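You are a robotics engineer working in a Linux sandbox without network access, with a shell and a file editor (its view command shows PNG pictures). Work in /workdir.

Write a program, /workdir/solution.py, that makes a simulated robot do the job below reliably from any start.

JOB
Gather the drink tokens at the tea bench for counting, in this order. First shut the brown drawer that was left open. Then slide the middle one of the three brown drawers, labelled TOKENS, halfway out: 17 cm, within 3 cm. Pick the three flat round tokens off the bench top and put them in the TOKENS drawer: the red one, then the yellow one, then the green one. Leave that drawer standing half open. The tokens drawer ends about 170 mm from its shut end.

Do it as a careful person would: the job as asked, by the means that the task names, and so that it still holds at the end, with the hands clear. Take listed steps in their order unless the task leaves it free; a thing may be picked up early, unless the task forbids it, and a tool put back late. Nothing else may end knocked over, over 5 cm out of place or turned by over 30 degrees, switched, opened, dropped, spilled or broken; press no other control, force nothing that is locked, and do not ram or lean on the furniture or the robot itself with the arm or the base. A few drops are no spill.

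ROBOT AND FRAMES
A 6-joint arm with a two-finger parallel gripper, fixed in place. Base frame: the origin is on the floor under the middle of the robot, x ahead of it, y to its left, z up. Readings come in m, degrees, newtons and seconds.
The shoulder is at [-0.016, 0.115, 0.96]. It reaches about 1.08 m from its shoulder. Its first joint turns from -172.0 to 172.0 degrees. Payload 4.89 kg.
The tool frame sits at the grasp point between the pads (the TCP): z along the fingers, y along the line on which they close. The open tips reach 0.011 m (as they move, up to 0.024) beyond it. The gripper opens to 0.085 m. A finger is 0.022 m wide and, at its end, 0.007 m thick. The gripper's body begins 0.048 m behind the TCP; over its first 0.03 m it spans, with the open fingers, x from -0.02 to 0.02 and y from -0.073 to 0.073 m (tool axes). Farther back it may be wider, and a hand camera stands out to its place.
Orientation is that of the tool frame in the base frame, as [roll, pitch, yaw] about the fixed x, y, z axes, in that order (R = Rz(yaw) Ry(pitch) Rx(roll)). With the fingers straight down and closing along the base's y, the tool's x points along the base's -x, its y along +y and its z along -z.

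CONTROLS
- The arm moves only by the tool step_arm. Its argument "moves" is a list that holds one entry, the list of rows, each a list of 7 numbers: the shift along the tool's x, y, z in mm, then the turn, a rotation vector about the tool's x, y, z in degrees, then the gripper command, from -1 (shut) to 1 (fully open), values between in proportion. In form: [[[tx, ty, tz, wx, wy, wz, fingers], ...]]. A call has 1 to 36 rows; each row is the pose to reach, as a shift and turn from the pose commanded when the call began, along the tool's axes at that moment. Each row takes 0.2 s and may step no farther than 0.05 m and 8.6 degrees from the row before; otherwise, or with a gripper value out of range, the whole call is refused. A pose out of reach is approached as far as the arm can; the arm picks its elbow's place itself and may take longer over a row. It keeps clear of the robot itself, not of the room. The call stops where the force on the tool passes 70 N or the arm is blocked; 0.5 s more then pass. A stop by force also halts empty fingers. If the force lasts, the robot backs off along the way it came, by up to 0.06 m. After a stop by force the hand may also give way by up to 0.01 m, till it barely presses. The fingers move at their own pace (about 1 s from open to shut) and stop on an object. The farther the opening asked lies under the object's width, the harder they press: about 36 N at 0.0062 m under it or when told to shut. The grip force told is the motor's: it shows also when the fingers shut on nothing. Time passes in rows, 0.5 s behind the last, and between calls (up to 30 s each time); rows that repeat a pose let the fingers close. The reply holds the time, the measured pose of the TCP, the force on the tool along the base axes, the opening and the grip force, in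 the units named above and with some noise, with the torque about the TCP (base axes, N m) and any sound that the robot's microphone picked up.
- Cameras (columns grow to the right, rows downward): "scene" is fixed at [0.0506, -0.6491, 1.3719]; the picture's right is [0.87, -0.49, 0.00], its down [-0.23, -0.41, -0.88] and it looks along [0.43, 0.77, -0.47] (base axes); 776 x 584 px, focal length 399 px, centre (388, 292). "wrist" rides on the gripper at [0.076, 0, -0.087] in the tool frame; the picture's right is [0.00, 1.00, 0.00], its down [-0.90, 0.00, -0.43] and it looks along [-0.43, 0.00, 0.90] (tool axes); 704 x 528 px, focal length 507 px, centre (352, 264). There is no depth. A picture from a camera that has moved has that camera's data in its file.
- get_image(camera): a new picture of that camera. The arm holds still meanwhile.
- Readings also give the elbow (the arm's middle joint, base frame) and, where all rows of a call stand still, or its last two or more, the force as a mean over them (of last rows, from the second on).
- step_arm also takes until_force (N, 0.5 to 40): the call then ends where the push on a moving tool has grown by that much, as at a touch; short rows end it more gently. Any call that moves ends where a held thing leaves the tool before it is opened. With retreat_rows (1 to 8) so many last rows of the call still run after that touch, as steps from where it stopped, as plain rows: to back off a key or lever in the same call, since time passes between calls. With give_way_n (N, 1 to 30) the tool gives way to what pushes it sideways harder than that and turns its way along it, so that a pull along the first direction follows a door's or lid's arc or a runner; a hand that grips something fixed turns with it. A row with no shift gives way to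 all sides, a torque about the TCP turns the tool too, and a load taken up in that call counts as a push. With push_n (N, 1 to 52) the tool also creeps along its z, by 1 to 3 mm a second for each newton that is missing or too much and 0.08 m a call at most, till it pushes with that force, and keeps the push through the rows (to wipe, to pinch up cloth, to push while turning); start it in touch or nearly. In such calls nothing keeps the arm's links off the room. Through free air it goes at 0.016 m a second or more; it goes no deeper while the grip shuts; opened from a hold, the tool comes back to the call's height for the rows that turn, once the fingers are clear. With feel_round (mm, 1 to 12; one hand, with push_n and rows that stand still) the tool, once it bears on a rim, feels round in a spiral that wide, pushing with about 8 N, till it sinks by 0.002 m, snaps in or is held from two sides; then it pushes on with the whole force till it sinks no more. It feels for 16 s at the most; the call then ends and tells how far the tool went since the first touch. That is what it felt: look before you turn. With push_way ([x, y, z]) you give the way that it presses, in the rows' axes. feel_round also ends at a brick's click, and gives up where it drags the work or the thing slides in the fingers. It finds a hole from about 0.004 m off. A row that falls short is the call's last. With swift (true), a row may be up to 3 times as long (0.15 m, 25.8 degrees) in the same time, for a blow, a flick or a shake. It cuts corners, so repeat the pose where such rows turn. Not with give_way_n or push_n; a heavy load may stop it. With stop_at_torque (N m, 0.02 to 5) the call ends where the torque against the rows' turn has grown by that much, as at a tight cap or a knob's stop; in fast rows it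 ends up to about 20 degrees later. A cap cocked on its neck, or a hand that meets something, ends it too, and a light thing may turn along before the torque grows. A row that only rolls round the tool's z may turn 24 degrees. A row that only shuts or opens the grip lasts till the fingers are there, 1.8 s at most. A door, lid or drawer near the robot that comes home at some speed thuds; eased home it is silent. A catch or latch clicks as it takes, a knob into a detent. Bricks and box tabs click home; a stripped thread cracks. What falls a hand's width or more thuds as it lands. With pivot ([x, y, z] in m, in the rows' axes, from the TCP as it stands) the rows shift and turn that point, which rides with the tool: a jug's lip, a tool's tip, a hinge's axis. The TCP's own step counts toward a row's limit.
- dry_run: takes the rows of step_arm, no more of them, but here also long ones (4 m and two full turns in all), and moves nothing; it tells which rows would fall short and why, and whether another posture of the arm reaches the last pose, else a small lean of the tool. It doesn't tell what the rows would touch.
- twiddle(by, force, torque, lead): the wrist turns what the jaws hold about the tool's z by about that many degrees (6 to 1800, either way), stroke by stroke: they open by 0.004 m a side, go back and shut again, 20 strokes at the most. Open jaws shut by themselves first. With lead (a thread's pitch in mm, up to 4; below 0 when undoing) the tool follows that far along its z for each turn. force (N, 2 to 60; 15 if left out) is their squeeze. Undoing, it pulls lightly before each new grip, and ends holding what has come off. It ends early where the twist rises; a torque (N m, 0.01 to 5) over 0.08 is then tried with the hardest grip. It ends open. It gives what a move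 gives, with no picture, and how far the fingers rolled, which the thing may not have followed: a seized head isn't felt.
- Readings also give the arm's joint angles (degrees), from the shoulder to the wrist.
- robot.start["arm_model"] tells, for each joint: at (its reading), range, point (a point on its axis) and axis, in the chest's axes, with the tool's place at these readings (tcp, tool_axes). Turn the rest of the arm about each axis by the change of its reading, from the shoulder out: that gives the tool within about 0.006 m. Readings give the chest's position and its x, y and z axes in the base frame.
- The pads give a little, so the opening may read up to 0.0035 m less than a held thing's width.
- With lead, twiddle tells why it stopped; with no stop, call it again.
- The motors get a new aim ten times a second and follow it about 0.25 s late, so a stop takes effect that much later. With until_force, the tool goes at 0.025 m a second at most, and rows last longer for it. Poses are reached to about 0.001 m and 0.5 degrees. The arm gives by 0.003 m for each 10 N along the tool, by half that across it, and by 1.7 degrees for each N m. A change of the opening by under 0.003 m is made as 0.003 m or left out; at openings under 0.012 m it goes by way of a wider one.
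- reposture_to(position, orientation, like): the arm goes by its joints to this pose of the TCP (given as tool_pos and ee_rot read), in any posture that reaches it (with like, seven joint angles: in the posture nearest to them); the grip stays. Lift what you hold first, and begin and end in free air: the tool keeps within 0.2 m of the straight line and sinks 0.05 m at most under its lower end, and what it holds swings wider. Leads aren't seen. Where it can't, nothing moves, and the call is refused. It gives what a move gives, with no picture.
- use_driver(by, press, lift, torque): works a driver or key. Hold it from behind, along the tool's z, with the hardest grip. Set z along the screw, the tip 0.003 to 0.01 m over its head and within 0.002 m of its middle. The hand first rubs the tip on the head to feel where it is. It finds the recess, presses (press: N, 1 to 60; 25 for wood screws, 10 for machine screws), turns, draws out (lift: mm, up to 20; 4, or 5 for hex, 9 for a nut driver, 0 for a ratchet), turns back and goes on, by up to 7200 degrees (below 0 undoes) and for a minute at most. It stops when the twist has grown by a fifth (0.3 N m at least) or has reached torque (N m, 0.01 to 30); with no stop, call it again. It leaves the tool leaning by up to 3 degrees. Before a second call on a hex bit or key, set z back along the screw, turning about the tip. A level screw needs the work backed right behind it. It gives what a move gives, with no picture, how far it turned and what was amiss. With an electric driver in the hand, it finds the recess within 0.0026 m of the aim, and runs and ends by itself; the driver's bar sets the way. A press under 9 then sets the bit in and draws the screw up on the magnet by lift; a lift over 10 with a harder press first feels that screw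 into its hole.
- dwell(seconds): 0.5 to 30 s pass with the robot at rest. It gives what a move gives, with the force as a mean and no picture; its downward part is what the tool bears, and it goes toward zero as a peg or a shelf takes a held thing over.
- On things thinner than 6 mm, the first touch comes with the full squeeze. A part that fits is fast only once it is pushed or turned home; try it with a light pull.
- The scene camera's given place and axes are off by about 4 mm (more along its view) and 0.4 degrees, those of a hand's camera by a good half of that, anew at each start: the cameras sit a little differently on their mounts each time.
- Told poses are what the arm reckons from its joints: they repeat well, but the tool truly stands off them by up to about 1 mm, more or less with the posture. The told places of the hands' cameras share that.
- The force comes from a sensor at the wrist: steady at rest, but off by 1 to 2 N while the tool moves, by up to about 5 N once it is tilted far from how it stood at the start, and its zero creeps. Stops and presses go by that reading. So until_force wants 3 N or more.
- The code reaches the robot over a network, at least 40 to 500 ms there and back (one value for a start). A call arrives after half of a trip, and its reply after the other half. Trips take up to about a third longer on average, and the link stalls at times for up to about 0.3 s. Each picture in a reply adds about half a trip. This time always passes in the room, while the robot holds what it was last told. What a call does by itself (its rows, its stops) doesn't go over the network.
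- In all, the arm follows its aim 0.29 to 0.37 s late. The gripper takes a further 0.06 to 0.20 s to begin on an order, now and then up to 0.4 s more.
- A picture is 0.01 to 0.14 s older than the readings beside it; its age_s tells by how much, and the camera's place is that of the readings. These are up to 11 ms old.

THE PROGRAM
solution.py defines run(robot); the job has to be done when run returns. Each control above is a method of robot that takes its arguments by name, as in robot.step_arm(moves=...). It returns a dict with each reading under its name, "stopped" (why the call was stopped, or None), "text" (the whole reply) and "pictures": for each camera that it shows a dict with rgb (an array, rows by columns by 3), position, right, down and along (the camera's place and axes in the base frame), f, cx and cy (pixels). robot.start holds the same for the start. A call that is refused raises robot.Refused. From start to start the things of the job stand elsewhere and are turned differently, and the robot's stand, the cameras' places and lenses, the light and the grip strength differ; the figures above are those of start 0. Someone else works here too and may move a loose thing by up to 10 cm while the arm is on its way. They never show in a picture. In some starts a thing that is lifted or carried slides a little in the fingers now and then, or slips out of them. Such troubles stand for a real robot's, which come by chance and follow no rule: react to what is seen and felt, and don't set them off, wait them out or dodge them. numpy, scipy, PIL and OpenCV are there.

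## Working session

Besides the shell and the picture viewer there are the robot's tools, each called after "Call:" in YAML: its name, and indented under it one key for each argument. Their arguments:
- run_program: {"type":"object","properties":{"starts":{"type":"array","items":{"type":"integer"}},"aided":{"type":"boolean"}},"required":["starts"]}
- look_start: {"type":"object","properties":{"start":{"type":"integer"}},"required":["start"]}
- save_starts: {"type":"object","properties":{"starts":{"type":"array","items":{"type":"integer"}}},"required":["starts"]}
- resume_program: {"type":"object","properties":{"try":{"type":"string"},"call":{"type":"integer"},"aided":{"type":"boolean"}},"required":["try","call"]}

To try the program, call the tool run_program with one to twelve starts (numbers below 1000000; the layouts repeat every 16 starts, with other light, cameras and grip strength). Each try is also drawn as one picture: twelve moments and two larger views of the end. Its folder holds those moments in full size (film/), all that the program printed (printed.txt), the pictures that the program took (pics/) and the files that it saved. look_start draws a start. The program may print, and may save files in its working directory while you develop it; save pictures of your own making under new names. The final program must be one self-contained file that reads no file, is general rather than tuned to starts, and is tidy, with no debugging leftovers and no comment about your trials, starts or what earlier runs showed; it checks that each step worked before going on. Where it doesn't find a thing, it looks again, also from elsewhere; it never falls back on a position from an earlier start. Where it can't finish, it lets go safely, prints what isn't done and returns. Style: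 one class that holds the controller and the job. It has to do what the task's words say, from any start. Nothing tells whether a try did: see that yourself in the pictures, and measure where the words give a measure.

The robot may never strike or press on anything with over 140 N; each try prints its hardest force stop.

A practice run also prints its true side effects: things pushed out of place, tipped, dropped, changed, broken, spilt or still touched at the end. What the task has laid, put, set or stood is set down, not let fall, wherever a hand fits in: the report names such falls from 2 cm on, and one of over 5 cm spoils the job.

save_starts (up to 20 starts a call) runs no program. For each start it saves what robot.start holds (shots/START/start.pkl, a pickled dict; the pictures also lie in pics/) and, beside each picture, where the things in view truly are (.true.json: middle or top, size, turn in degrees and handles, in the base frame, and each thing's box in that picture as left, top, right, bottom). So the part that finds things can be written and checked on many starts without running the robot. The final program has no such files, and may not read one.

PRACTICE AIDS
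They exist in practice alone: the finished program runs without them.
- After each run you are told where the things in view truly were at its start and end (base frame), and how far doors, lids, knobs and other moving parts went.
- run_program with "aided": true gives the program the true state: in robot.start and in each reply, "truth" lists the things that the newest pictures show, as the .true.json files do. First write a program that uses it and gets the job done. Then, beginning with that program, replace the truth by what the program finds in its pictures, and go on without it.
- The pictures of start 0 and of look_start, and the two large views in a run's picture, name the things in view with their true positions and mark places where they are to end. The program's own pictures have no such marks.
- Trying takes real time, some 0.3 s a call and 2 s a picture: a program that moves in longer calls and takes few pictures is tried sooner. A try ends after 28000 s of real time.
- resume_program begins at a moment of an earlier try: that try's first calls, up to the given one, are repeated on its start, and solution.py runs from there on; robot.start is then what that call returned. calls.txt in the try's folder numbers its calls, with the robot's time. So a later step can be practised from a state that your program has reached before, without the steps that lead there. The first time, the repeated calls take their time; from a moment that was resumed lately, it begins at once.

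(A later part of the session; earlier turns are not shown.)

View /tmp/s66.png

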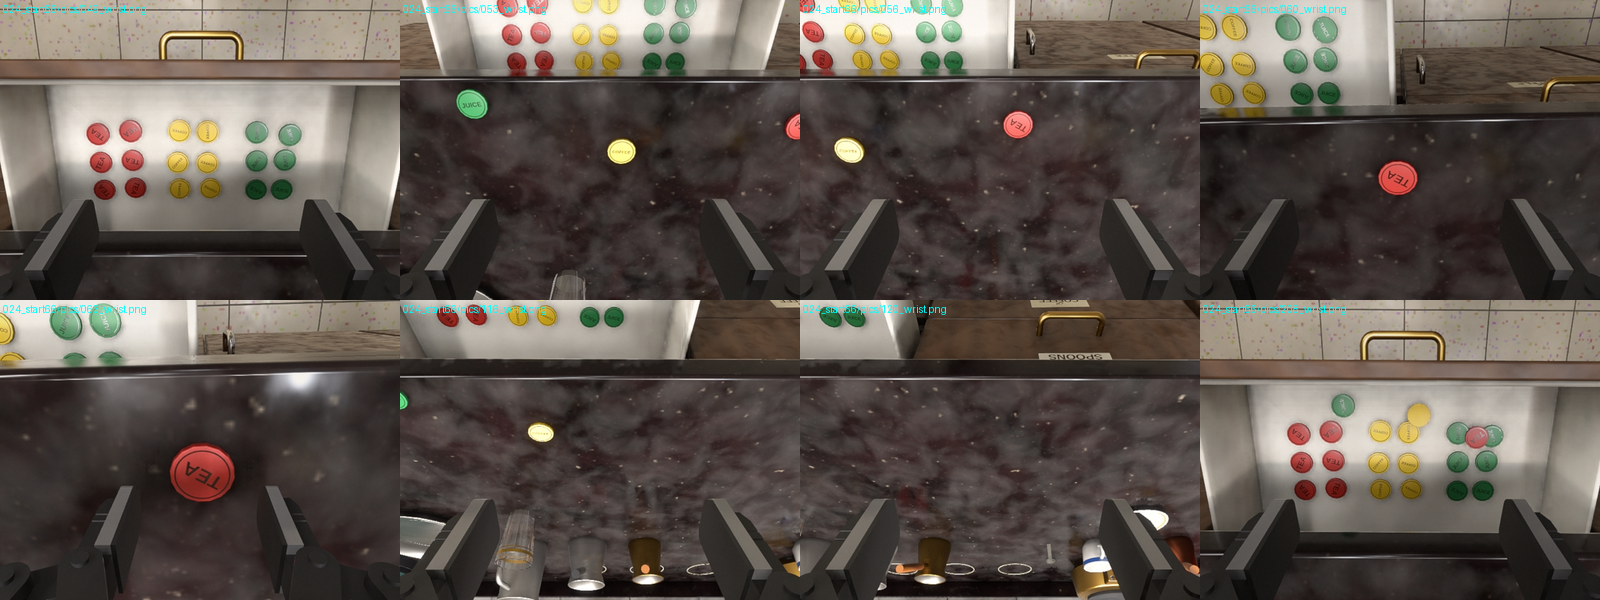

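Call:
run_program:
  starts: [76,77,78,79,80,81,82,83,84,85,86,87]

```text
start 76: the program ran to its end; ended at 284 s after 172 calls; force stops 0; side effects: coffee token was dropped, not set down; drink token was let fall 19 cm into its place; picture: runs/025_start76/film.png
truly, at the start (base frame, m): spoons drawer middle [0.778, 0.221, 0.764], slid to 0.15 (shut 0.0, open 0.336); tokens drawer middle [0.928, -0.23, 0.764], slid to 0.0 (shut 0.0, open 0.336); drink token middle [0.838, -0.081, 0.922], turned -168.0 degrees; drink token middle [0.807, -0.234, 0.922], turned -176.0 degrees; drink token middle [0.786, -0.382, 0.922], turned -16.0 degrees
truly, at the end (base frame, m): spoons drawer middle [0.928, 0.221, 0.764], slid to 0.0 (shut 0.0, open 0.336); tokens drawer middle [0.74, -0.23, 0.764], slid to 0.1879 (shut 0.0, open 0.336); drink token middle [0.654, -0.191, 0.727], turned -103.0 degrees; inside of the tokens drawer top [0.785, -0.23, 0.725], turned 0.0 degrees; drink token middle [0.736, -0.15, 0.731], turned -151.0 degrees; drink token middle [0.656, -0.134, 0.727], turned 71.0 degrees; drink token middle [0.684, -0.221, 0.727], turned 1.0 degrees; drink token middle [0.683, -0.26, 0.727], turned -102.0 degrees; drink token middle [0.729, -0.221, 0.727], turned -106.0 degrees; drink token middle [0.729, -0.263, 0.727], turned 139.0 degrees; drink token middle [0.687, -0.154, 0.727], turned -178.0 degrees; drink token middle [0.727, -0.15, 0.727], turned 146.0 degrees; drink token middle [0.683, -0.327, 0.727], turned -54.0 degrees; drink token middle [0.769, -0.216, 0.727], turned -119.0 degrees; drink token middle [0.769, -0.261, 0.727], turned 174.0 degrees; drink token middle [0.726, -0.327, 0.727], turned -104.0 degrees
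truly, parts that move: spoons drawer slides from 0 (shut) to 336 (open) mm: 150 at the start, -0 to 150.2 on the way, 0 at the end; tokens drawer slides from 0 (shut) to 336 (open) mm: 0 at the start, 0 to 188.1 on the way, 187.9 at the end; coffee cupboard door turns from 0 (shut) to 110 (open) degrees: 0 at the start, 0 to 0 on the way, 0 at the end; tea cupboard door turns from 0 (shut) to 110 (open) degrees: 0 at the start, 0 to 0 on the way, 0 at the end; matches drawer slides from 0 (shut) to 336 (open) mm: 0 at the start, 0 to 0 on the way, 0 at the end
The yellow token was lost from the fingers; looking for it again.
The yellow token fell into the drawer; it was not set down.
Done. The TOKENS drawer stands 188 mm open.

start 77: the program ran to its end; ended at 274 s after 164 calls; force stops 0; side effects: none; picture: runs/025_start77/film.png
truly, at the start (base frame, m): spoons drawer middle [0.728, 0.271, 0.764], slid to 0.15 (shut 0.0, open 0.336); tokens drawer middle [0.878, -0.18, 0.764], slid to 0.0 (shut 0.0, open 0.336); drink token middle [0.817, 0.085, 0.922], turned 138.0 degrees; drink token middle [0.718, -0.126, 0.922], turned 140.0 degrees; drink token middle [0.79, -0.306, 0.922], turned 169.0 degrees
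truly, at the end (base frame, m): spoons drawer middle [0.878, 0.271, 0.764], slid to 0.0 (shut 0.0, open 0.336); tokens drawer middle [0.69, -0.18, 0.764], slid to 0.1879 (shut 0.0, open 0.336); drink token middle [0.607, -0.078, 0.727], turned -179.0 degrees; inside of the tokens drawer top [0.736, -0.18, 0.725], turned 0.0 degrees; drink token middle [0.603, -0.143, 0.727], turned -143.0 degrees; drink token middle [0.605, -0.252, 0.727], turned -108.0 degrees; drink token middle [0.634, -0.171, 0.727], turned 1.0 degrees; drink token middle [0.633, -0.21, 0.727], turned -102.0 degrees; drink token middle [0.679, -0.171, 0.727], turned -106.0 degrees; drink token middle [0.679, -0.213, 0.727], turned 139.0 degrees; drink token middle [0.636, -0.103, 0.727], turned -178.0 degrees; drink token middle [0.633, -0.277, 0.727], turned -54.0 degrees; drink token middle [0.677, -0.1, 0.727], turned 146.0 degrees; drink token middle [0.719, -0.166, 0.727], turned -119.0 degrees; drink token middle [0.719, -0.211, 0.727], turned 174.0 degrees; drink token middle [0.676, -0.277, 0.727], turned -104.0 degrees
truly, parts that move: spoons drawer slides from 0 (shut) to 336 (open) mm: 150 at the start, -0 to 150 on the way, 0 at the end; tokens drawer slides from 0 (shut) to 336 (open) mm: 0 at the start, 0 to 188.2 on the way, 187.9 at the end; coffee cupboard door turns from 0 (shut) to 110 (open) degrees: 0 at the start, 0 to 0 on the way, 0 at the end; tea cupboard door turns from 0 (shut) to 110 (open) degrees: 0 at the start, 0 to 0 on the way, 0 at the end; matches drawer slides from 0 (shut) to 336 (open) mm: 0 at the start, 0 to 0 on the way, 0 at the end
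Done. The TOKENS drawer stands 187 mm open.

start 78: the program ran to its end; ended at 336 s after 184 calls; force stops 0; side effects: juice token was dropped, not set down; drink token was let fall 19 cm into its place; picture: runs/025_start78/film.png
truly, at the start (base frame, m): spoons drawer middle [0.778, 0.271, 0.764], slid to 0.15 (shut 0.0, open 0.336); tokens drawer middle [0.928, -0.18, 0.764], slid to 0.0 (shut 0.0, open 0.336); drink token middle [0.835, 0.063, 0.922], turned 6.0 degrees; drink token middle [0.81, -0.123, 0.922], turned -64.0 degrees; drink token middle [0.786, -0.323, 0.922], turned 33.0 degrees
truly, at the end (base frame, m): spoons drawer middle [0.928, 0.271, 0.764], slid to 0.0 (shut 0.0, open 0.336); tokens drawer middle [0.741, -0.18, 0.764], slid to 0.1874 (shut 0.0, open 0.336); drink token middle [0.65, -0.079, 0.727], turned 51.0 degrees; inside of the tokens drawer top [0.786, -0.18, 0.725], turned 0.0 degrees; drink token middle [0.651, -0.247, 0.727], turned 0.0 degrees; drink token middle [0.711, -0.156, 0.73], turned 130.0 degrees; drink token middle [0.681, -0.172, 0.727], turned 4.0 degrees; drink token middle [0.683, -0.21, 0.727], turned -102.0 degrees; drink token middle [0.73, -0.171, 0.727], turned -106.0 degrees; drink token middle [0.729, -0.213, 0.727], turned 139.0 degrees; drink token middle [0.685, -0.102, 0.727], turned -178.0 degrees; drink token middle [0.684, -0.277, 0.727], turned -54.0 degrees; drink token middle [0.727, -0.1, 0.727], turned 146.0 degrees; drink token middle [0.769, -0.166, 0.727], turned -119.0 degrees; drink token middle [0.77, -0.211, 0.727], turned 174.0 degrees; drink token middle [0.726, -0.277, 0.727], turned -104.0 degrees
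truly, parts that move: spoons drawer slides from 0 (shut) to 336 (open) mm: 150 at the start, -0 to 150 on the way, 0 at the end; tokens drawer slides from 0 (shut) to 336 (open) mm: 0 at the start, 0 to 187.5 on the way, 187.4 at the end; coffee cupboard door turns from 0 (shut) to 110 (open) degrees: 0 at the start, 0 to 0 on the way, 0 at the end; tea cupboard door turns from 0 (shut) to 110 (open) degrees: 0 at the start, 0 to 0 on the way, 0 at the end; matches drawer slides from 0 (shut) to 336 (open) mm: 0 at the start, 0 to 0 on the way, 0 at the end
The green token was lost from the fingers; looking for it again.
The green token was lost from the fingers; looking for it again.
The green token fell into the drawer; it was not set down.
Done. The TOKENS drawer stands 187 mm open.

start 79: the program ran to its end; ended at 304 s after 158 calls; force stops 0; side effects: none; picture: runs/025_start79/film.png
truly, at the start (base frame, m): spoons drawer middle [0.778, 0.321, 0.764], slid to 0.15 (shut 0.0, open 0.336); tokens drawer middle [0.928, -0.13, 0.764], slid to 0.0 (shut 0.0, open 0.336); drink token middle [0.783, 0.103, 0.922], turned 86.0 degrees; drink token middle [0.768, -0.127, 0.922], turned -121.0 degrees; drink token middle [0.881, -0.25, 0.922], turned -94.0 degrees
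truly, at the end (base frame, m): spoons drawer middle [0.928, 0.321, 0.764], slid to 0.0 (shut 0.0, open 0.336); tokens drawer middle [0.741, -0.13, 0.764], slid to 0.187 (shut 0.0, open 0.336); drink token middle [0.654, -0.031, 0.727], turned 144.0 degrees; inside of the tokens drawer top [0.786, -0.13, 0.725], turned 0.0 degrees; drink token middle [0.659, -0.084, 0.727], turned -72.0 degrees; drink token middle [0.652, -0.203, 0.727], turned 2.0 degrees; drink token middle [0.685, -0.121, 0.727], turned 1.0 degrees; drink token middle [0.684, -0.16, 0.727], turned -102.0 degrees; drink token middle [0.73, -0.121, 0.727], turned -106.0 degrees; drink token middle [0.73, -0.163, 0.727], turned 139.0 degrees; drink token middle [0.686, -0.052, 0.727], turned -178.0 degrees; drink token middle [0.684, -0.227, 0.727], turned -54.0 degrees; drink token middle [0.728, -0.05, 0.727], turned 146.0 degrees; drink token middle [0.77, -0.116, 0.727], turned -119.0 degrees; drink token middle [0.77, -0.161, 0.727], turned 174.0 degrees; drink token middle [0.727, -0.227, 0.727], turned -104.0 degrees
truly, parts that move: spoons drawer slides from 0 (shut) to 336 (open) mm: 150 at the start, -0 to 150 on the way, 0 at the end; tokens drawer slides from 0 (shut) to 336 (open) mm: 0 at the start, 0 to 187.5 on the way, 187 at the end; coffee cupboard door turns from 0 (shut) to 110 (open) degrees: 0 at the start, 0 to 0 on the way, 0 at the end; tea cupboard door turns from 0 (shut) to 110 (open) degrees: 0 at the start, 0 to 0 on the way, 0 at the end; matches drawer slides from 0 (shut) to 336 (open) mm: 0 at the start, 0 to 0 on the way, 0 at the end
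Done. The TOKENS drawer stands 187 mm open.

start 80: the program ran to its end; ended at 268 s after 157 calls; force stops 0; side effects: none; picture: runs/025_start80/film.png
truly, at the start (base frame, m): spoons drawer middle [0.728, 0.321, 0.764], slid to 0.15 (shut 0.0, open 0.336); tokens drawer middle [0.878, -0.13, 0.764], slid to 0.0 (shut 0.0, open 0.336); drink token middle [0.728, 0.024, 0.922], turned -49.0 degrees; drink token middle [0.778, -0.129, 0.922], turned -89.0 degrees; drink token middle [0.831, -0.313, 0.922], turned -77.0 degrees
truly, at the end (base frame, m): spoons drawer middle [0.878, 0.321, 0.764], slid to 0.0 (shut 0.0, open 0.336); tokens drawer middle [0.692, -0.13, 0.764], slid to 0.1866 (shut 0.0, open 0.336); drink token middle [0.597, -0.036, 0.727], turned 31.0 degrees; inside of the tokens drawer top [0.737, -0.13, 0.725], turned 0.0 degrees; drink token middle [0.604, -0.096, 0.727], turned -19.0 degrees; drink token middle [0.603, -0.198, 0.727], turned -1.0 degrees; drink token middle [0.635, -0.121, 0.727], turned 1.0 degrees; drink token middle [0.634, -0.16, 0.727], turned -102.0 degrees; drink token middle [0.681, -0.121, 0.727], turned -106.0 degrees; drink token middle [0.68, -0.163, 0.727], turned 139.0 degrees; drink token middle [0.636, -0.052, 0.727], turned -178.0 degrees; drink token middle [0.634, -0.227, 0.727], turned -54.0 degrees; drink token middle [0.678, -0.05, 0.727], turned 146.0 degrees; drink token middle [0.72, -0.116, 0.727], turned -119.0 degrees; drink token middle [0.72, -0.161, 0.727], turned 174.0 degrees; drink token middle [0.677, -0.227, 0.727], turned -104.0 degrees
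truly, parts that move: spoons drawer slides from 0 (shut) to 336 (open) mm: 150 at the start, -0 to 150 on the way, 0 at the end; tokens drawer slides from 0 (shut) to 336 (open) mm: 0 at the start, 0 to 186.7 on the way, 186.6 at the end; coffee cupboard door turns from 0 (shut) to 110 (open) degrees: 0 at the start, 0 to 0 on the way, 0 at the end; tea cupboard door turns from 0 (shut) to 110 (open) degrees: 0 at the start, 0 to 0 on the way, 0 at the end; matches drawer slides from 0 (shut) to 336 (open) mm: 0 at the start, 0 to 0 on the way, 0 at the end
Done. The TOKENS drawer stands 187 mm open.

start 81: the program ran to its end; ended at 261 s after 154 calls; force stops 0; side effects: none; picture: runs/025_start81/film.png
truly, at the start (base frame, m): spoons drawer middle [0.678, 0.221, 0.764], slid to 0.15 (shut 0.0, open 0.336); tokens drawer middle [0.828, -0.23, 0.764], slid to 0.0 (shut 0.0, open 0.336); drink token middle [0.718, -0.044, 0.922], turned -25.0 degrees; drink token middle [0.778, -0.183, 0.922], turned -79.0 degrees; drink token middle [0.668, -0.385, 0.922], turned -122.0 degrees; teaspoon middle [0.655, 0.069, 0.729], turned -1.0 degrees; teaspoon middle [0.656, 0.114, 0.729], turned 4.0 degrees; teaspoon middle [0.653, 0.155, 0.729], turned -3.0 degrees; teaspoon middle [0.652, 0.195, 0.729], turned -3.0 degrees; teaspoon middle [0.652, 0.239, 0.729], turned -1.0 degrees
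truly, at the end (base frame, m): spoons drawer middle [0.828, 0.221, 0.764], slid to 0.0 (shut 0.0, open 0.336); tokens drawer middle [0.642, -0.23, 0.764], slid to 0.1863 (shut 0.0, open 0.336); drink token middle [0.544, -0.047, 0.727], turned 69.0 degrees; inside of the tokens drawer top [0.687, -0.23, 0.725], turned 0.0 degrees; drink token middle [0.554, -0.196, 0.727], turned 0.0 degrees; drink token middle [0.557, -0.128, 0.727], turned -35.0 degrees; drink token middle [0.585, -0.221, 0.727], turned 1.0 degrees; drink token middle [0.584, -0.26, 0.727], turned -102.0 degrees; drink token middle [0.631, -0.221, 0.727], turned -106.0 degrees; drink token middle [0.63, -0.263, 0.727], turned 139.0 degrees; drink token middle [0.586, -0.152, 0.727], turned -178.0 degrees; drink token middle [0.628, -0.15, 0.727], turned 146.0 degrees; drink token middle [0.585, -0.327, 0.727], turned -54.0 degrees; drink token middle [0.67, -0.216, 0.727], turned -119.0 degrees; drink token middle [0.671, -0.261, 0.727], turned 174.0 degrees; drink token middle [0.627, -0.327, 0.727], turned -104.0 degrees
truly, parts that move: spoons drawer slides from 0 (shut) to 336 (open) mm: 150 at the start, -0 to 150 on the way, 0 at the end; tokens drawer slides from 0 (shut) to 336 (open) mm: 0 at the start, 0 to 186.6 on the way, 186.3 at the end; coffee cupboard door turns from 0 (shut) to 110 (open) degrees: 0 at the start, 0 to 0 on the way, 0 at the end; tea cupboard door turns from 0 (shut) to 110 (open) degrees: 0 at the start, 0 to 0 on the way, 0 at the end; matches drawer slides from 0 (shut) to 336 (open) mm: 0 at the start, 0 to 0 on the way, 0 at the end
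Done. The TOKENS drawer stands 187 mm open.

start 82: the program ran to its end; ended at 279 s after 158 calls; force stops 0; side effects: none; picture: runs/025_start82/film.png
truly, at the start (base frame, m): spoons drawer middle [0.678, 0.221, 0.764], slid to 0.15 (shut 0.0, open 0.336); tokens drawer middle [0.828, -0.23, 0.764], slid to 0.0 (shut 0.0, open 0.336); drink token middle [0.692, -0.014, 0.922], turned -121.0 degrees; drink token middle [0.725, -0.208, 0.922], turned 87.0 degrees; drink token middle [0.668, -0.367, 0.922], turned 96.0 degrees
truly, at the end (base frame, m): spoons drawer middle [0.828, 0.221, 0.764], slid to -0.0 (shut 0.0, open 0.336); tokens drawer middle [0.641, -0.23, 0.764], slid to 0.1871 (shut 0.0, open 0.336); drink token middle [0.542, -0.142, 0.727], turned 12.0 degrees; inside of the tokens drawer top [0.686, -0.23, 0.725], turned 0.0 degrees; drink token middle [0.553, -0.302, 0.727], turned 159.0 degrees; drink token middle [0.543, -0.204, 0.727], turned -146.0 degrees; drink token middle [0.585, -0.221, 0.727], turned 1.0 degrees; drink token middle [0.584, -0.26, 0.727], turned -102.0 degrees; drink token middle [0.63, -0.221, 0.727], turned -106.0 degrees; drink token middle [0.63, -0.263, 0.727], turned 139.0 degrees; drink token middle [0.586, -0.152, 0.727], turned -178.0 degrees; drink token middle [0.584, -0.327, 0.727], turned -54.0 degrees; drink token middle [0.627, -0.15, 0.727], turned 146.0 degrees; drink token middle [0.669, -0.216, 0.727], turned -119.0 degrees; drink token middle [0.67, -0.261, 0.727], turned 174.0 degrees; drink token middle [0.627, -0.327, 0.727], turned -104.0 degrees
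truly, parts that move: spoons drawer slides from 0 (shut) to 336 (open) mm: 150 at the start, -0 to 150 on the way, -0 at the end; tokens drawer slides from 0 (shut) to 336 (open) mm: 0 at the start, 0 to 187.2 on the way, 187.1 at the end; coffee cupboard door turns from 0 (shut) to 110 (open) degrees: 0 at the start, 0 to 0 on the way, 0 at the end; tea cupboard door turns from 0 (shut) to 110 (open) degrees: 0 at the start, 0 to 0 on the way, 0 at the end; matches drawer slides from 0 (shut) to 336 (open) mm: 0 at the start, 0 to 0 on the way, 0 at the end
Done. The TOKENS drawer stands 187 mm open.

start 83: the program ran to its end; ended at 336 s after 169 calls; force stops 0; side effects: none; picture: runs/025_start83/film.png
truly, at the start (base frame, m): spoons drawer middle [0.678, 0.271, 0.764], slid to 0.15 (shut 0.0, open 0.336); tokens drawer middle [0.828, -0.18, 0.764], slid to 0.0 (shut 0.0, open 0.336); drink token middle [0.677, 0.015, 0.922], turned 85.0 degrees; drink token middle [0.684, -0.163, 0.922], turned -175.0 degrees; drink token middle [0.756, -0.295, 0.922], turned -19.0 degrees
truly, at the end (base frame, m): spoons drawer middle [0.828, 0.271, 0.764], slid to 0.0 (shut 0.0, open 0.336); tokens drawer middle [0.642, -0.18, 0.764], slid to 0.1863 (shut 0.0, open 0.336); drink token middle [0.554, -0.081, 0.727], turned 141.0 degrees; inside of the tokens drawer top [0.687, -0.18, 0.725], turned 0.0 degrees; drink token middle [0.55, -0.146, 0.727], turned 15.0 degrees; drink token middle [0.552, -0.254, 0.727], turned 73.0 degrees; drink token middle [0.586, -0.171, 0.727], turned 1.0 degrees; drink token middle [0.584, -0.21, 0.727], turned -102.0 degrees; drink token middle [0.631, -0.171, 0.727], turned -106.0 degrees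; drink token middle [0.63, -0.213, 0.727], turned 139.0 degrees; drink token middle [0.586, -0.102, 0.727], turned -178.0 degrees; drink token middle [0.585, -0.277, 0.727], turned -54.0 degrees; drink token middle [0.628, -0.1, 0.727], turned 146.0 degrees; drink token middle [0.67, -0.166, 0.727], turned -119.0 degrees; drink token middle [0.671, -0.211, 0.727], turned 174.0 degrees; drink token middle [0.627, -0.277, 0.727], turned -104.0 degrees
truly, parts that move: spoons drawer slides from 0 (shut) to 336 (open) mm: 150 at the start, 0 to 150 on the way, 0 at the end; tokens drawer slides from 0 (shut) to 336 (open) mm: 0 at the start, 0 to 186.6 on the way, 186.3 at the end; coffee cupboard door turns from 0 (shut) to 110 (open) degrees: 0 at the start, 0 to 0 on the way, 0 at the end; tea cupboard door turns from 0 (shut) to 110 (open) degrees: 0 at the start, 0 to 0 on the way, 0 at the end; matches drawer slides from 0 (shut) to 336 (open) mm: 0 at the start, 0 to 0 on the way, 0 at the end
The yellow token was lost from the fingers; looking for it again.
Done. The TOKENS drawer stands 186 mm open.

start 84: the program ran to its end; ended at 289 s after 155 calls; force stops 0; side effects: none; picture: runs/025_start84/film.png
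truly, at the start (base frame, m): spoons drawer middle [0.728, 0.221, 0.764], slid to 0.15 (shut 0.0, open 0.336); tokens drawer middle [0.878, -0.23, 0.764], slid to 0.0 (shut 0.0, open 0.336); drink token middle [0.825, -0.034, 0.922], turned -137.0 degrees; drink token middle [0.766, -0.23, 0.922], turned 175.0 degrees
truly, at the end (base frame, m): spoons drawer middle [0.878, 0.221, 0.764], slid to 0.0 (shut 0.0, open 0.336); tokens drawer middle [0.69, -0.23, 0.764], slid to 0.1883 (shut 0.0, open 0.336); drink token middle [0.602, -0.135, 0.727], turned -76.0 degrees; inside of the tokens drawer top [0.735, -0.23, 0.725], turned 0.0 degrees; drink token middle [0.599, -0.204, 0.727], turned -99.0 degrees; drink token middle [0.602, -0.303, 0.727], turned -20.0 degrees; drink token middle [0.633, -0.221, 0.727], turned 1.0 degrees; drink token middle [0.632, -0.26, 0.727], turned -102.0 degrees; drink token middle [0.679, -0.221, 0.727], turned -106.0 degrees; drink token middle [0.678, -0.263, 0.727], turned 139.0 degrees; drink token middle [0.636, -0.153, 0.727], turned -178.0 degrees; drink token middle [0.633, -0.327, 0.727], turned -54.0 degrees; drink token middle [0.676, -0.15, 0.727], turned 146.0 degrees; drink token middle [0.718, -0.216, 0.727], turned -119.0 degrees; drink token middle [0.719, -0.261, 0.727], turned 174.0 degrees; drink token middle [0.675, -0.327, 0.727], turned -104.0 degrees
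truly, parts that move: spoons drawer slides from 0 (shut) to 336 (open) mm: 150 at the start, -0 to 150 on the way, 0 at the end; tokens drawer slides from 0 (shut) to 336 (open) mm: 0 at the start, 0 to 188.6 on the way, 188.3 at the end; coffee cupboard door turns from 0 (shut) to 110 (open) degrees: 0 at the start, 0 to 0 on the way, 0 at the end; tea cupboard door turns from 0 (shut) to 110 (open) degrees: 0 at the start, 0 to 0 on the way, 0 at the end; matches drawer slides from 0 (shut) to 336 (open) mm: 0 at the start, 0 to 0 on the way, 0 at the end
Done. The TOKENS drawer stands 188 mm open.

start 85: the program ran to its end; ended at 310 s after 154 calls; force stops 0; side effects: none; picture: runs/025_start85/film.png
truly, at the start (base frame, m): spoons drawer middle [0.678, 0.271, 0.764], slid to 0.15 (shut 0.0, open 0.336); tokens drawer middle [0.828, -0.18, 0.764], slid to 0.0 (shut 0.0, open 0.336); drink token middle [0.764, 0.002, 0.922], turned 79.0 degrees; drink token middle [0.685, -0.18, 0.922], turned -8.0 degrees; drink token middle [0.674, -0.365, 0.922], turned 50.0 degrees
truly, at the end (base frame, m): spoons drawer middle [0.828, 0.271, 0.764], slid to 0.0 (shut 0.0, open 0.336); tokens drawer middle [0.639, -0.18, 0.764], slid to 0.1889 (shut 0.0, open 0.336); drink token middle [0.553, -0.081, 0.727], turned 141.0 degrees; inside of the tokens drawer top [0.685, -0.18, 0.725], turned 0.0 degrees; drink token middle [0.554, -0.146, 0.727], turned 70.0 degrees; drink token middle [0.554, -0.253, 0.727], turned 140.0 degrees; drink token middle [0.583, -0.171, 0.727], turned 1.0 degrees; drink token middle [0.582, -0.21, 0.727], turned -102.0 degrees; drink token middle [0.628, -0.171, 0.727], turned -106.0 degrees; drink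 token middle [0.628, -0.213, 0.727], turned 139.0 degrees; drink token middle [0.584, -0.102, 0.727], turned -178.0 degrees; drink token middle [0.582, -0.277, 0.727], turned -54.0 degrees; drink token middle [0.626, -0.1, 0.727], turned 146.0 degrees; drink token middle [0.668, -0.166, 0.727], turned -119.0 degrees; drink token middle [0.668, -0.211, 0.727], turned 174.0 degrees; drink token middle [0.625, -0.277, 0.727], turned -104.0 degrees
truly, parts that move: spoons drawer slides from 0 (shut) to 336 (open) mm: 150 at the start, -0 to 150 on the way, 0 at the end; tokens drawer slides from 0 (shut) to 336 (open) mm: 0 at the start, 0 to 189 on the way, 188.9 at the end; coffee cupboard door turns from 0 (shut) to 110 (open) degrees: 0 at the start, 0 to 0 on the way, 0 at the end; tea cupboard door turns from 0 (shut) to 110 (open) degrees: 0 at the start, 0 to 0 on the way, 0 at the end; matches drawer slides from 0 (shut) to 336 (open) mm: 0 at the start, 0 to 0 on the way, 0 at the end
Done. The TOKENS drawer stands 188 mm open.

start 86: the program ran to its end; ended at 274 s after 154 calls; force stops 0; side effects: none; picture: runs/025_start86/film.png
truly, at the start (base frame, m): spoons drawer middle [0.778, 0.321, 0.764], slid to 0.15 (shut 0.0, open 0.336); tokens drawer middle [0.928, -0.13, 0.764], slid to 0.0 (shut 0.0, open 0.336); drink token middle [0.778, 0.024, 0.922], turned -147.0 degrees; drink token middle [0.834, -0.086, 0.922], turned 57.0 degrees; drink token middle [0.865, -0.297, 0.922], turned -67.0 degrees
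truly, at the end (base frame, m): spoons drawer middle [0.928, 0.321, 0.764], slid to 0.0 (shut 0.0, open 0.336); tokens drawer middle [0.74, -0.13, 0.764], slid to 0.1883 (shut 0.0, open 0.336); drink token middle [0.656, -0.091, 0.727], turned -101.0 degrees; inside of the tokens drawer top [0.785, -0.13, 0.725], turned 0.0 degrees; drink token middle [0.652, -0.036, 0.727], turned 124.0 degrees; drink token middle [0.652, -0.2, 0.727], turned 18.0 degrees; drink token middle [0.683, -0.121, 0.727], turned 1.0 degrees; drink token middle [0.682, -0.16, 0.727], turned -102.0 degrees; drink token middle [0.729, -0.121, 0.727], turned -106.0 degrees; drink token middle [0.728, -0.163, 0.727], turned 139.0 degrees; drink token middle [0.686, -0.054, 0.727], turned -178.0 degrees; drink token middle [0.683, -0.227, 0.727], turned -54.0 degrees; drink token middle [0.726, -0.05, 0.727], turned 146.0 degrees; drink token middle [0.768, -0.116, 0.727], turned -119.0 degrees; drink token middle [0.769, -0.161, 0.727], turned 174.0 degrees; drink token middle [0.725, -0.227, 0.727], turned -104.0 degrees
truly, parts that move: spoons drawer slides from 0 (shut) to 336 (open) mm: 150 at the start, 0 to 150.3 on the way, 0 at the end; tokens drawer slides from 0 (shut) to 336 (open) mm: 0 at the start, 0 to 188.7 on the way, 188.3 at the end; coffee cupboard door turns from 0 (shut) to 110 (open) degrees: 0 at the start, 0 to 0 on the way, 0 at the end; tea cupboard door turns from 0 (shut) to 110 (open) degrees: 0 at the start, 0 to 0 on the way, 0 at the end; matches drawer slides from 0 (shut) to 336 (open) mm: 0 at the start, 0 to 0 on the way, 0 at the end
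Done. The TOKENS drawer stands 188 mm open.

start 87: the program ran to its end; ended at 332 s after 206 calls; force stops 0; side effects: none; picture: runs/025_start87/film.png
truly, at the start (base frame, m): spoons drawer middle [0.678, 0.271, 0.764], slid to 0.15 (shut 0.0, open 0.336); tokens drawer middle [0.828, -0.18, 0.764], slid to 0.0 (shut 0.0, open 0.336); drink token middle [0.694, 0.004, 0.922], turned 50.0 degrees; drink token middle [0.758, -0.128, 0.922], turned 40.0 degrees; drink token middle [0.707, -0.303, 0.922], turned 86.0 degrees
truly, at the end (base frame, m): spoons drawer middle [0.828, 0.271, 0.764], slid to 0.0 (shut 0.0, open 0.336); tokens drawer middle [0.641, -0.18, 0.764], slid to 0.1867 (shut 0.0, open 0.336); drink token middle [0.552, -0.078, 0.727], turned -143.0 degrees; inside of the tokens drawer top [0.687, -0.18, 0.725], turned 0.0 degrees; drink token middle [0.553, -0.14, 0.727], turned 106.0 degrees; drink token middle [0.552, -0.254, 0.727], turned -179.0 degrees; drink token middle [0.585, -0.171, 0.727], turned 1.0 degrees; drink token middle [0.584, -0.21, 0.727], turned -102.0 degrees; drink token middle [0.631, -0.171, 0.727], turned -106.0 degrees; drink token middle [0.63, -0.213, 0.727], turned 139.0 degrees; drink token middle [0.586, -0.102, 0.727], turned -178.0 degrees; drink token middle [0.584, -0.277, 0.727], turned -54.0 degrees; drink token middle [0.628, -0.1, 0.727], turned 146.0 degrees; drink token middle [0.67, -0.166, 0.727], turned -119.0 degrees; drink token middle [0.67, -0.211, 0.727], turned 174.0 degrees; drink token middle [0.627, -0.277, 0.727], turned -104.0 degrees
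truly, parts that move: spoons drawer slides from 0 (shut) to 336 (open) mm: 150 at the start, -0 to 150 on the way, 0 at the end; tokens drawer slides from 0 (shut) to 336 (open) mm: 0 at the start, 0 to 186.9 on the way, 186.7 at the end; coffee cupboard door turns from 0 (shut) to 110 (open) degrees: 0 at the start, 0 to 0 on the way, 0 at the end; tea cupboard door turns from 0 (shut) to 110 (open) degrees: 0 at the start, 0 to 0 on the way, 0 at the end; matches drawer slides from 0 (shut) to 336 (open) mm: 0 at the start, 0 to 0 on the way, 0 at the end
The red token was lost from the fingers; looking for it again.
The red token was lost from the fingers; looking for it again.
The red token was lost from the fingers; looking for it again.
Done. The TOKENS drawer stands 187 mm open.
```

```bash
cd /workdir && cmp main.py solution.py && echo same && wc -l solution.py && ls && ls tries 2>/dev/null | tail -30
```

```text
same
700 solution.py
base.py
data.py
dbg.py
dbg2.py
dp.py
dp2.py
ed.py
ex1.py
ex10.py
ex2.py
ex3.py
ex4.py
ex5.py
ex6.py
ex7.py
ex8.py
ex9.py
force1.py
force2.py
hand.py
kin.py
main.py
main_017.py
main_021.py
main_rim.py
ov.py
pics
runs
sheet.py
shots
slot.py
solution.py
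start0
util.py
vis1.py
vis2.py
```

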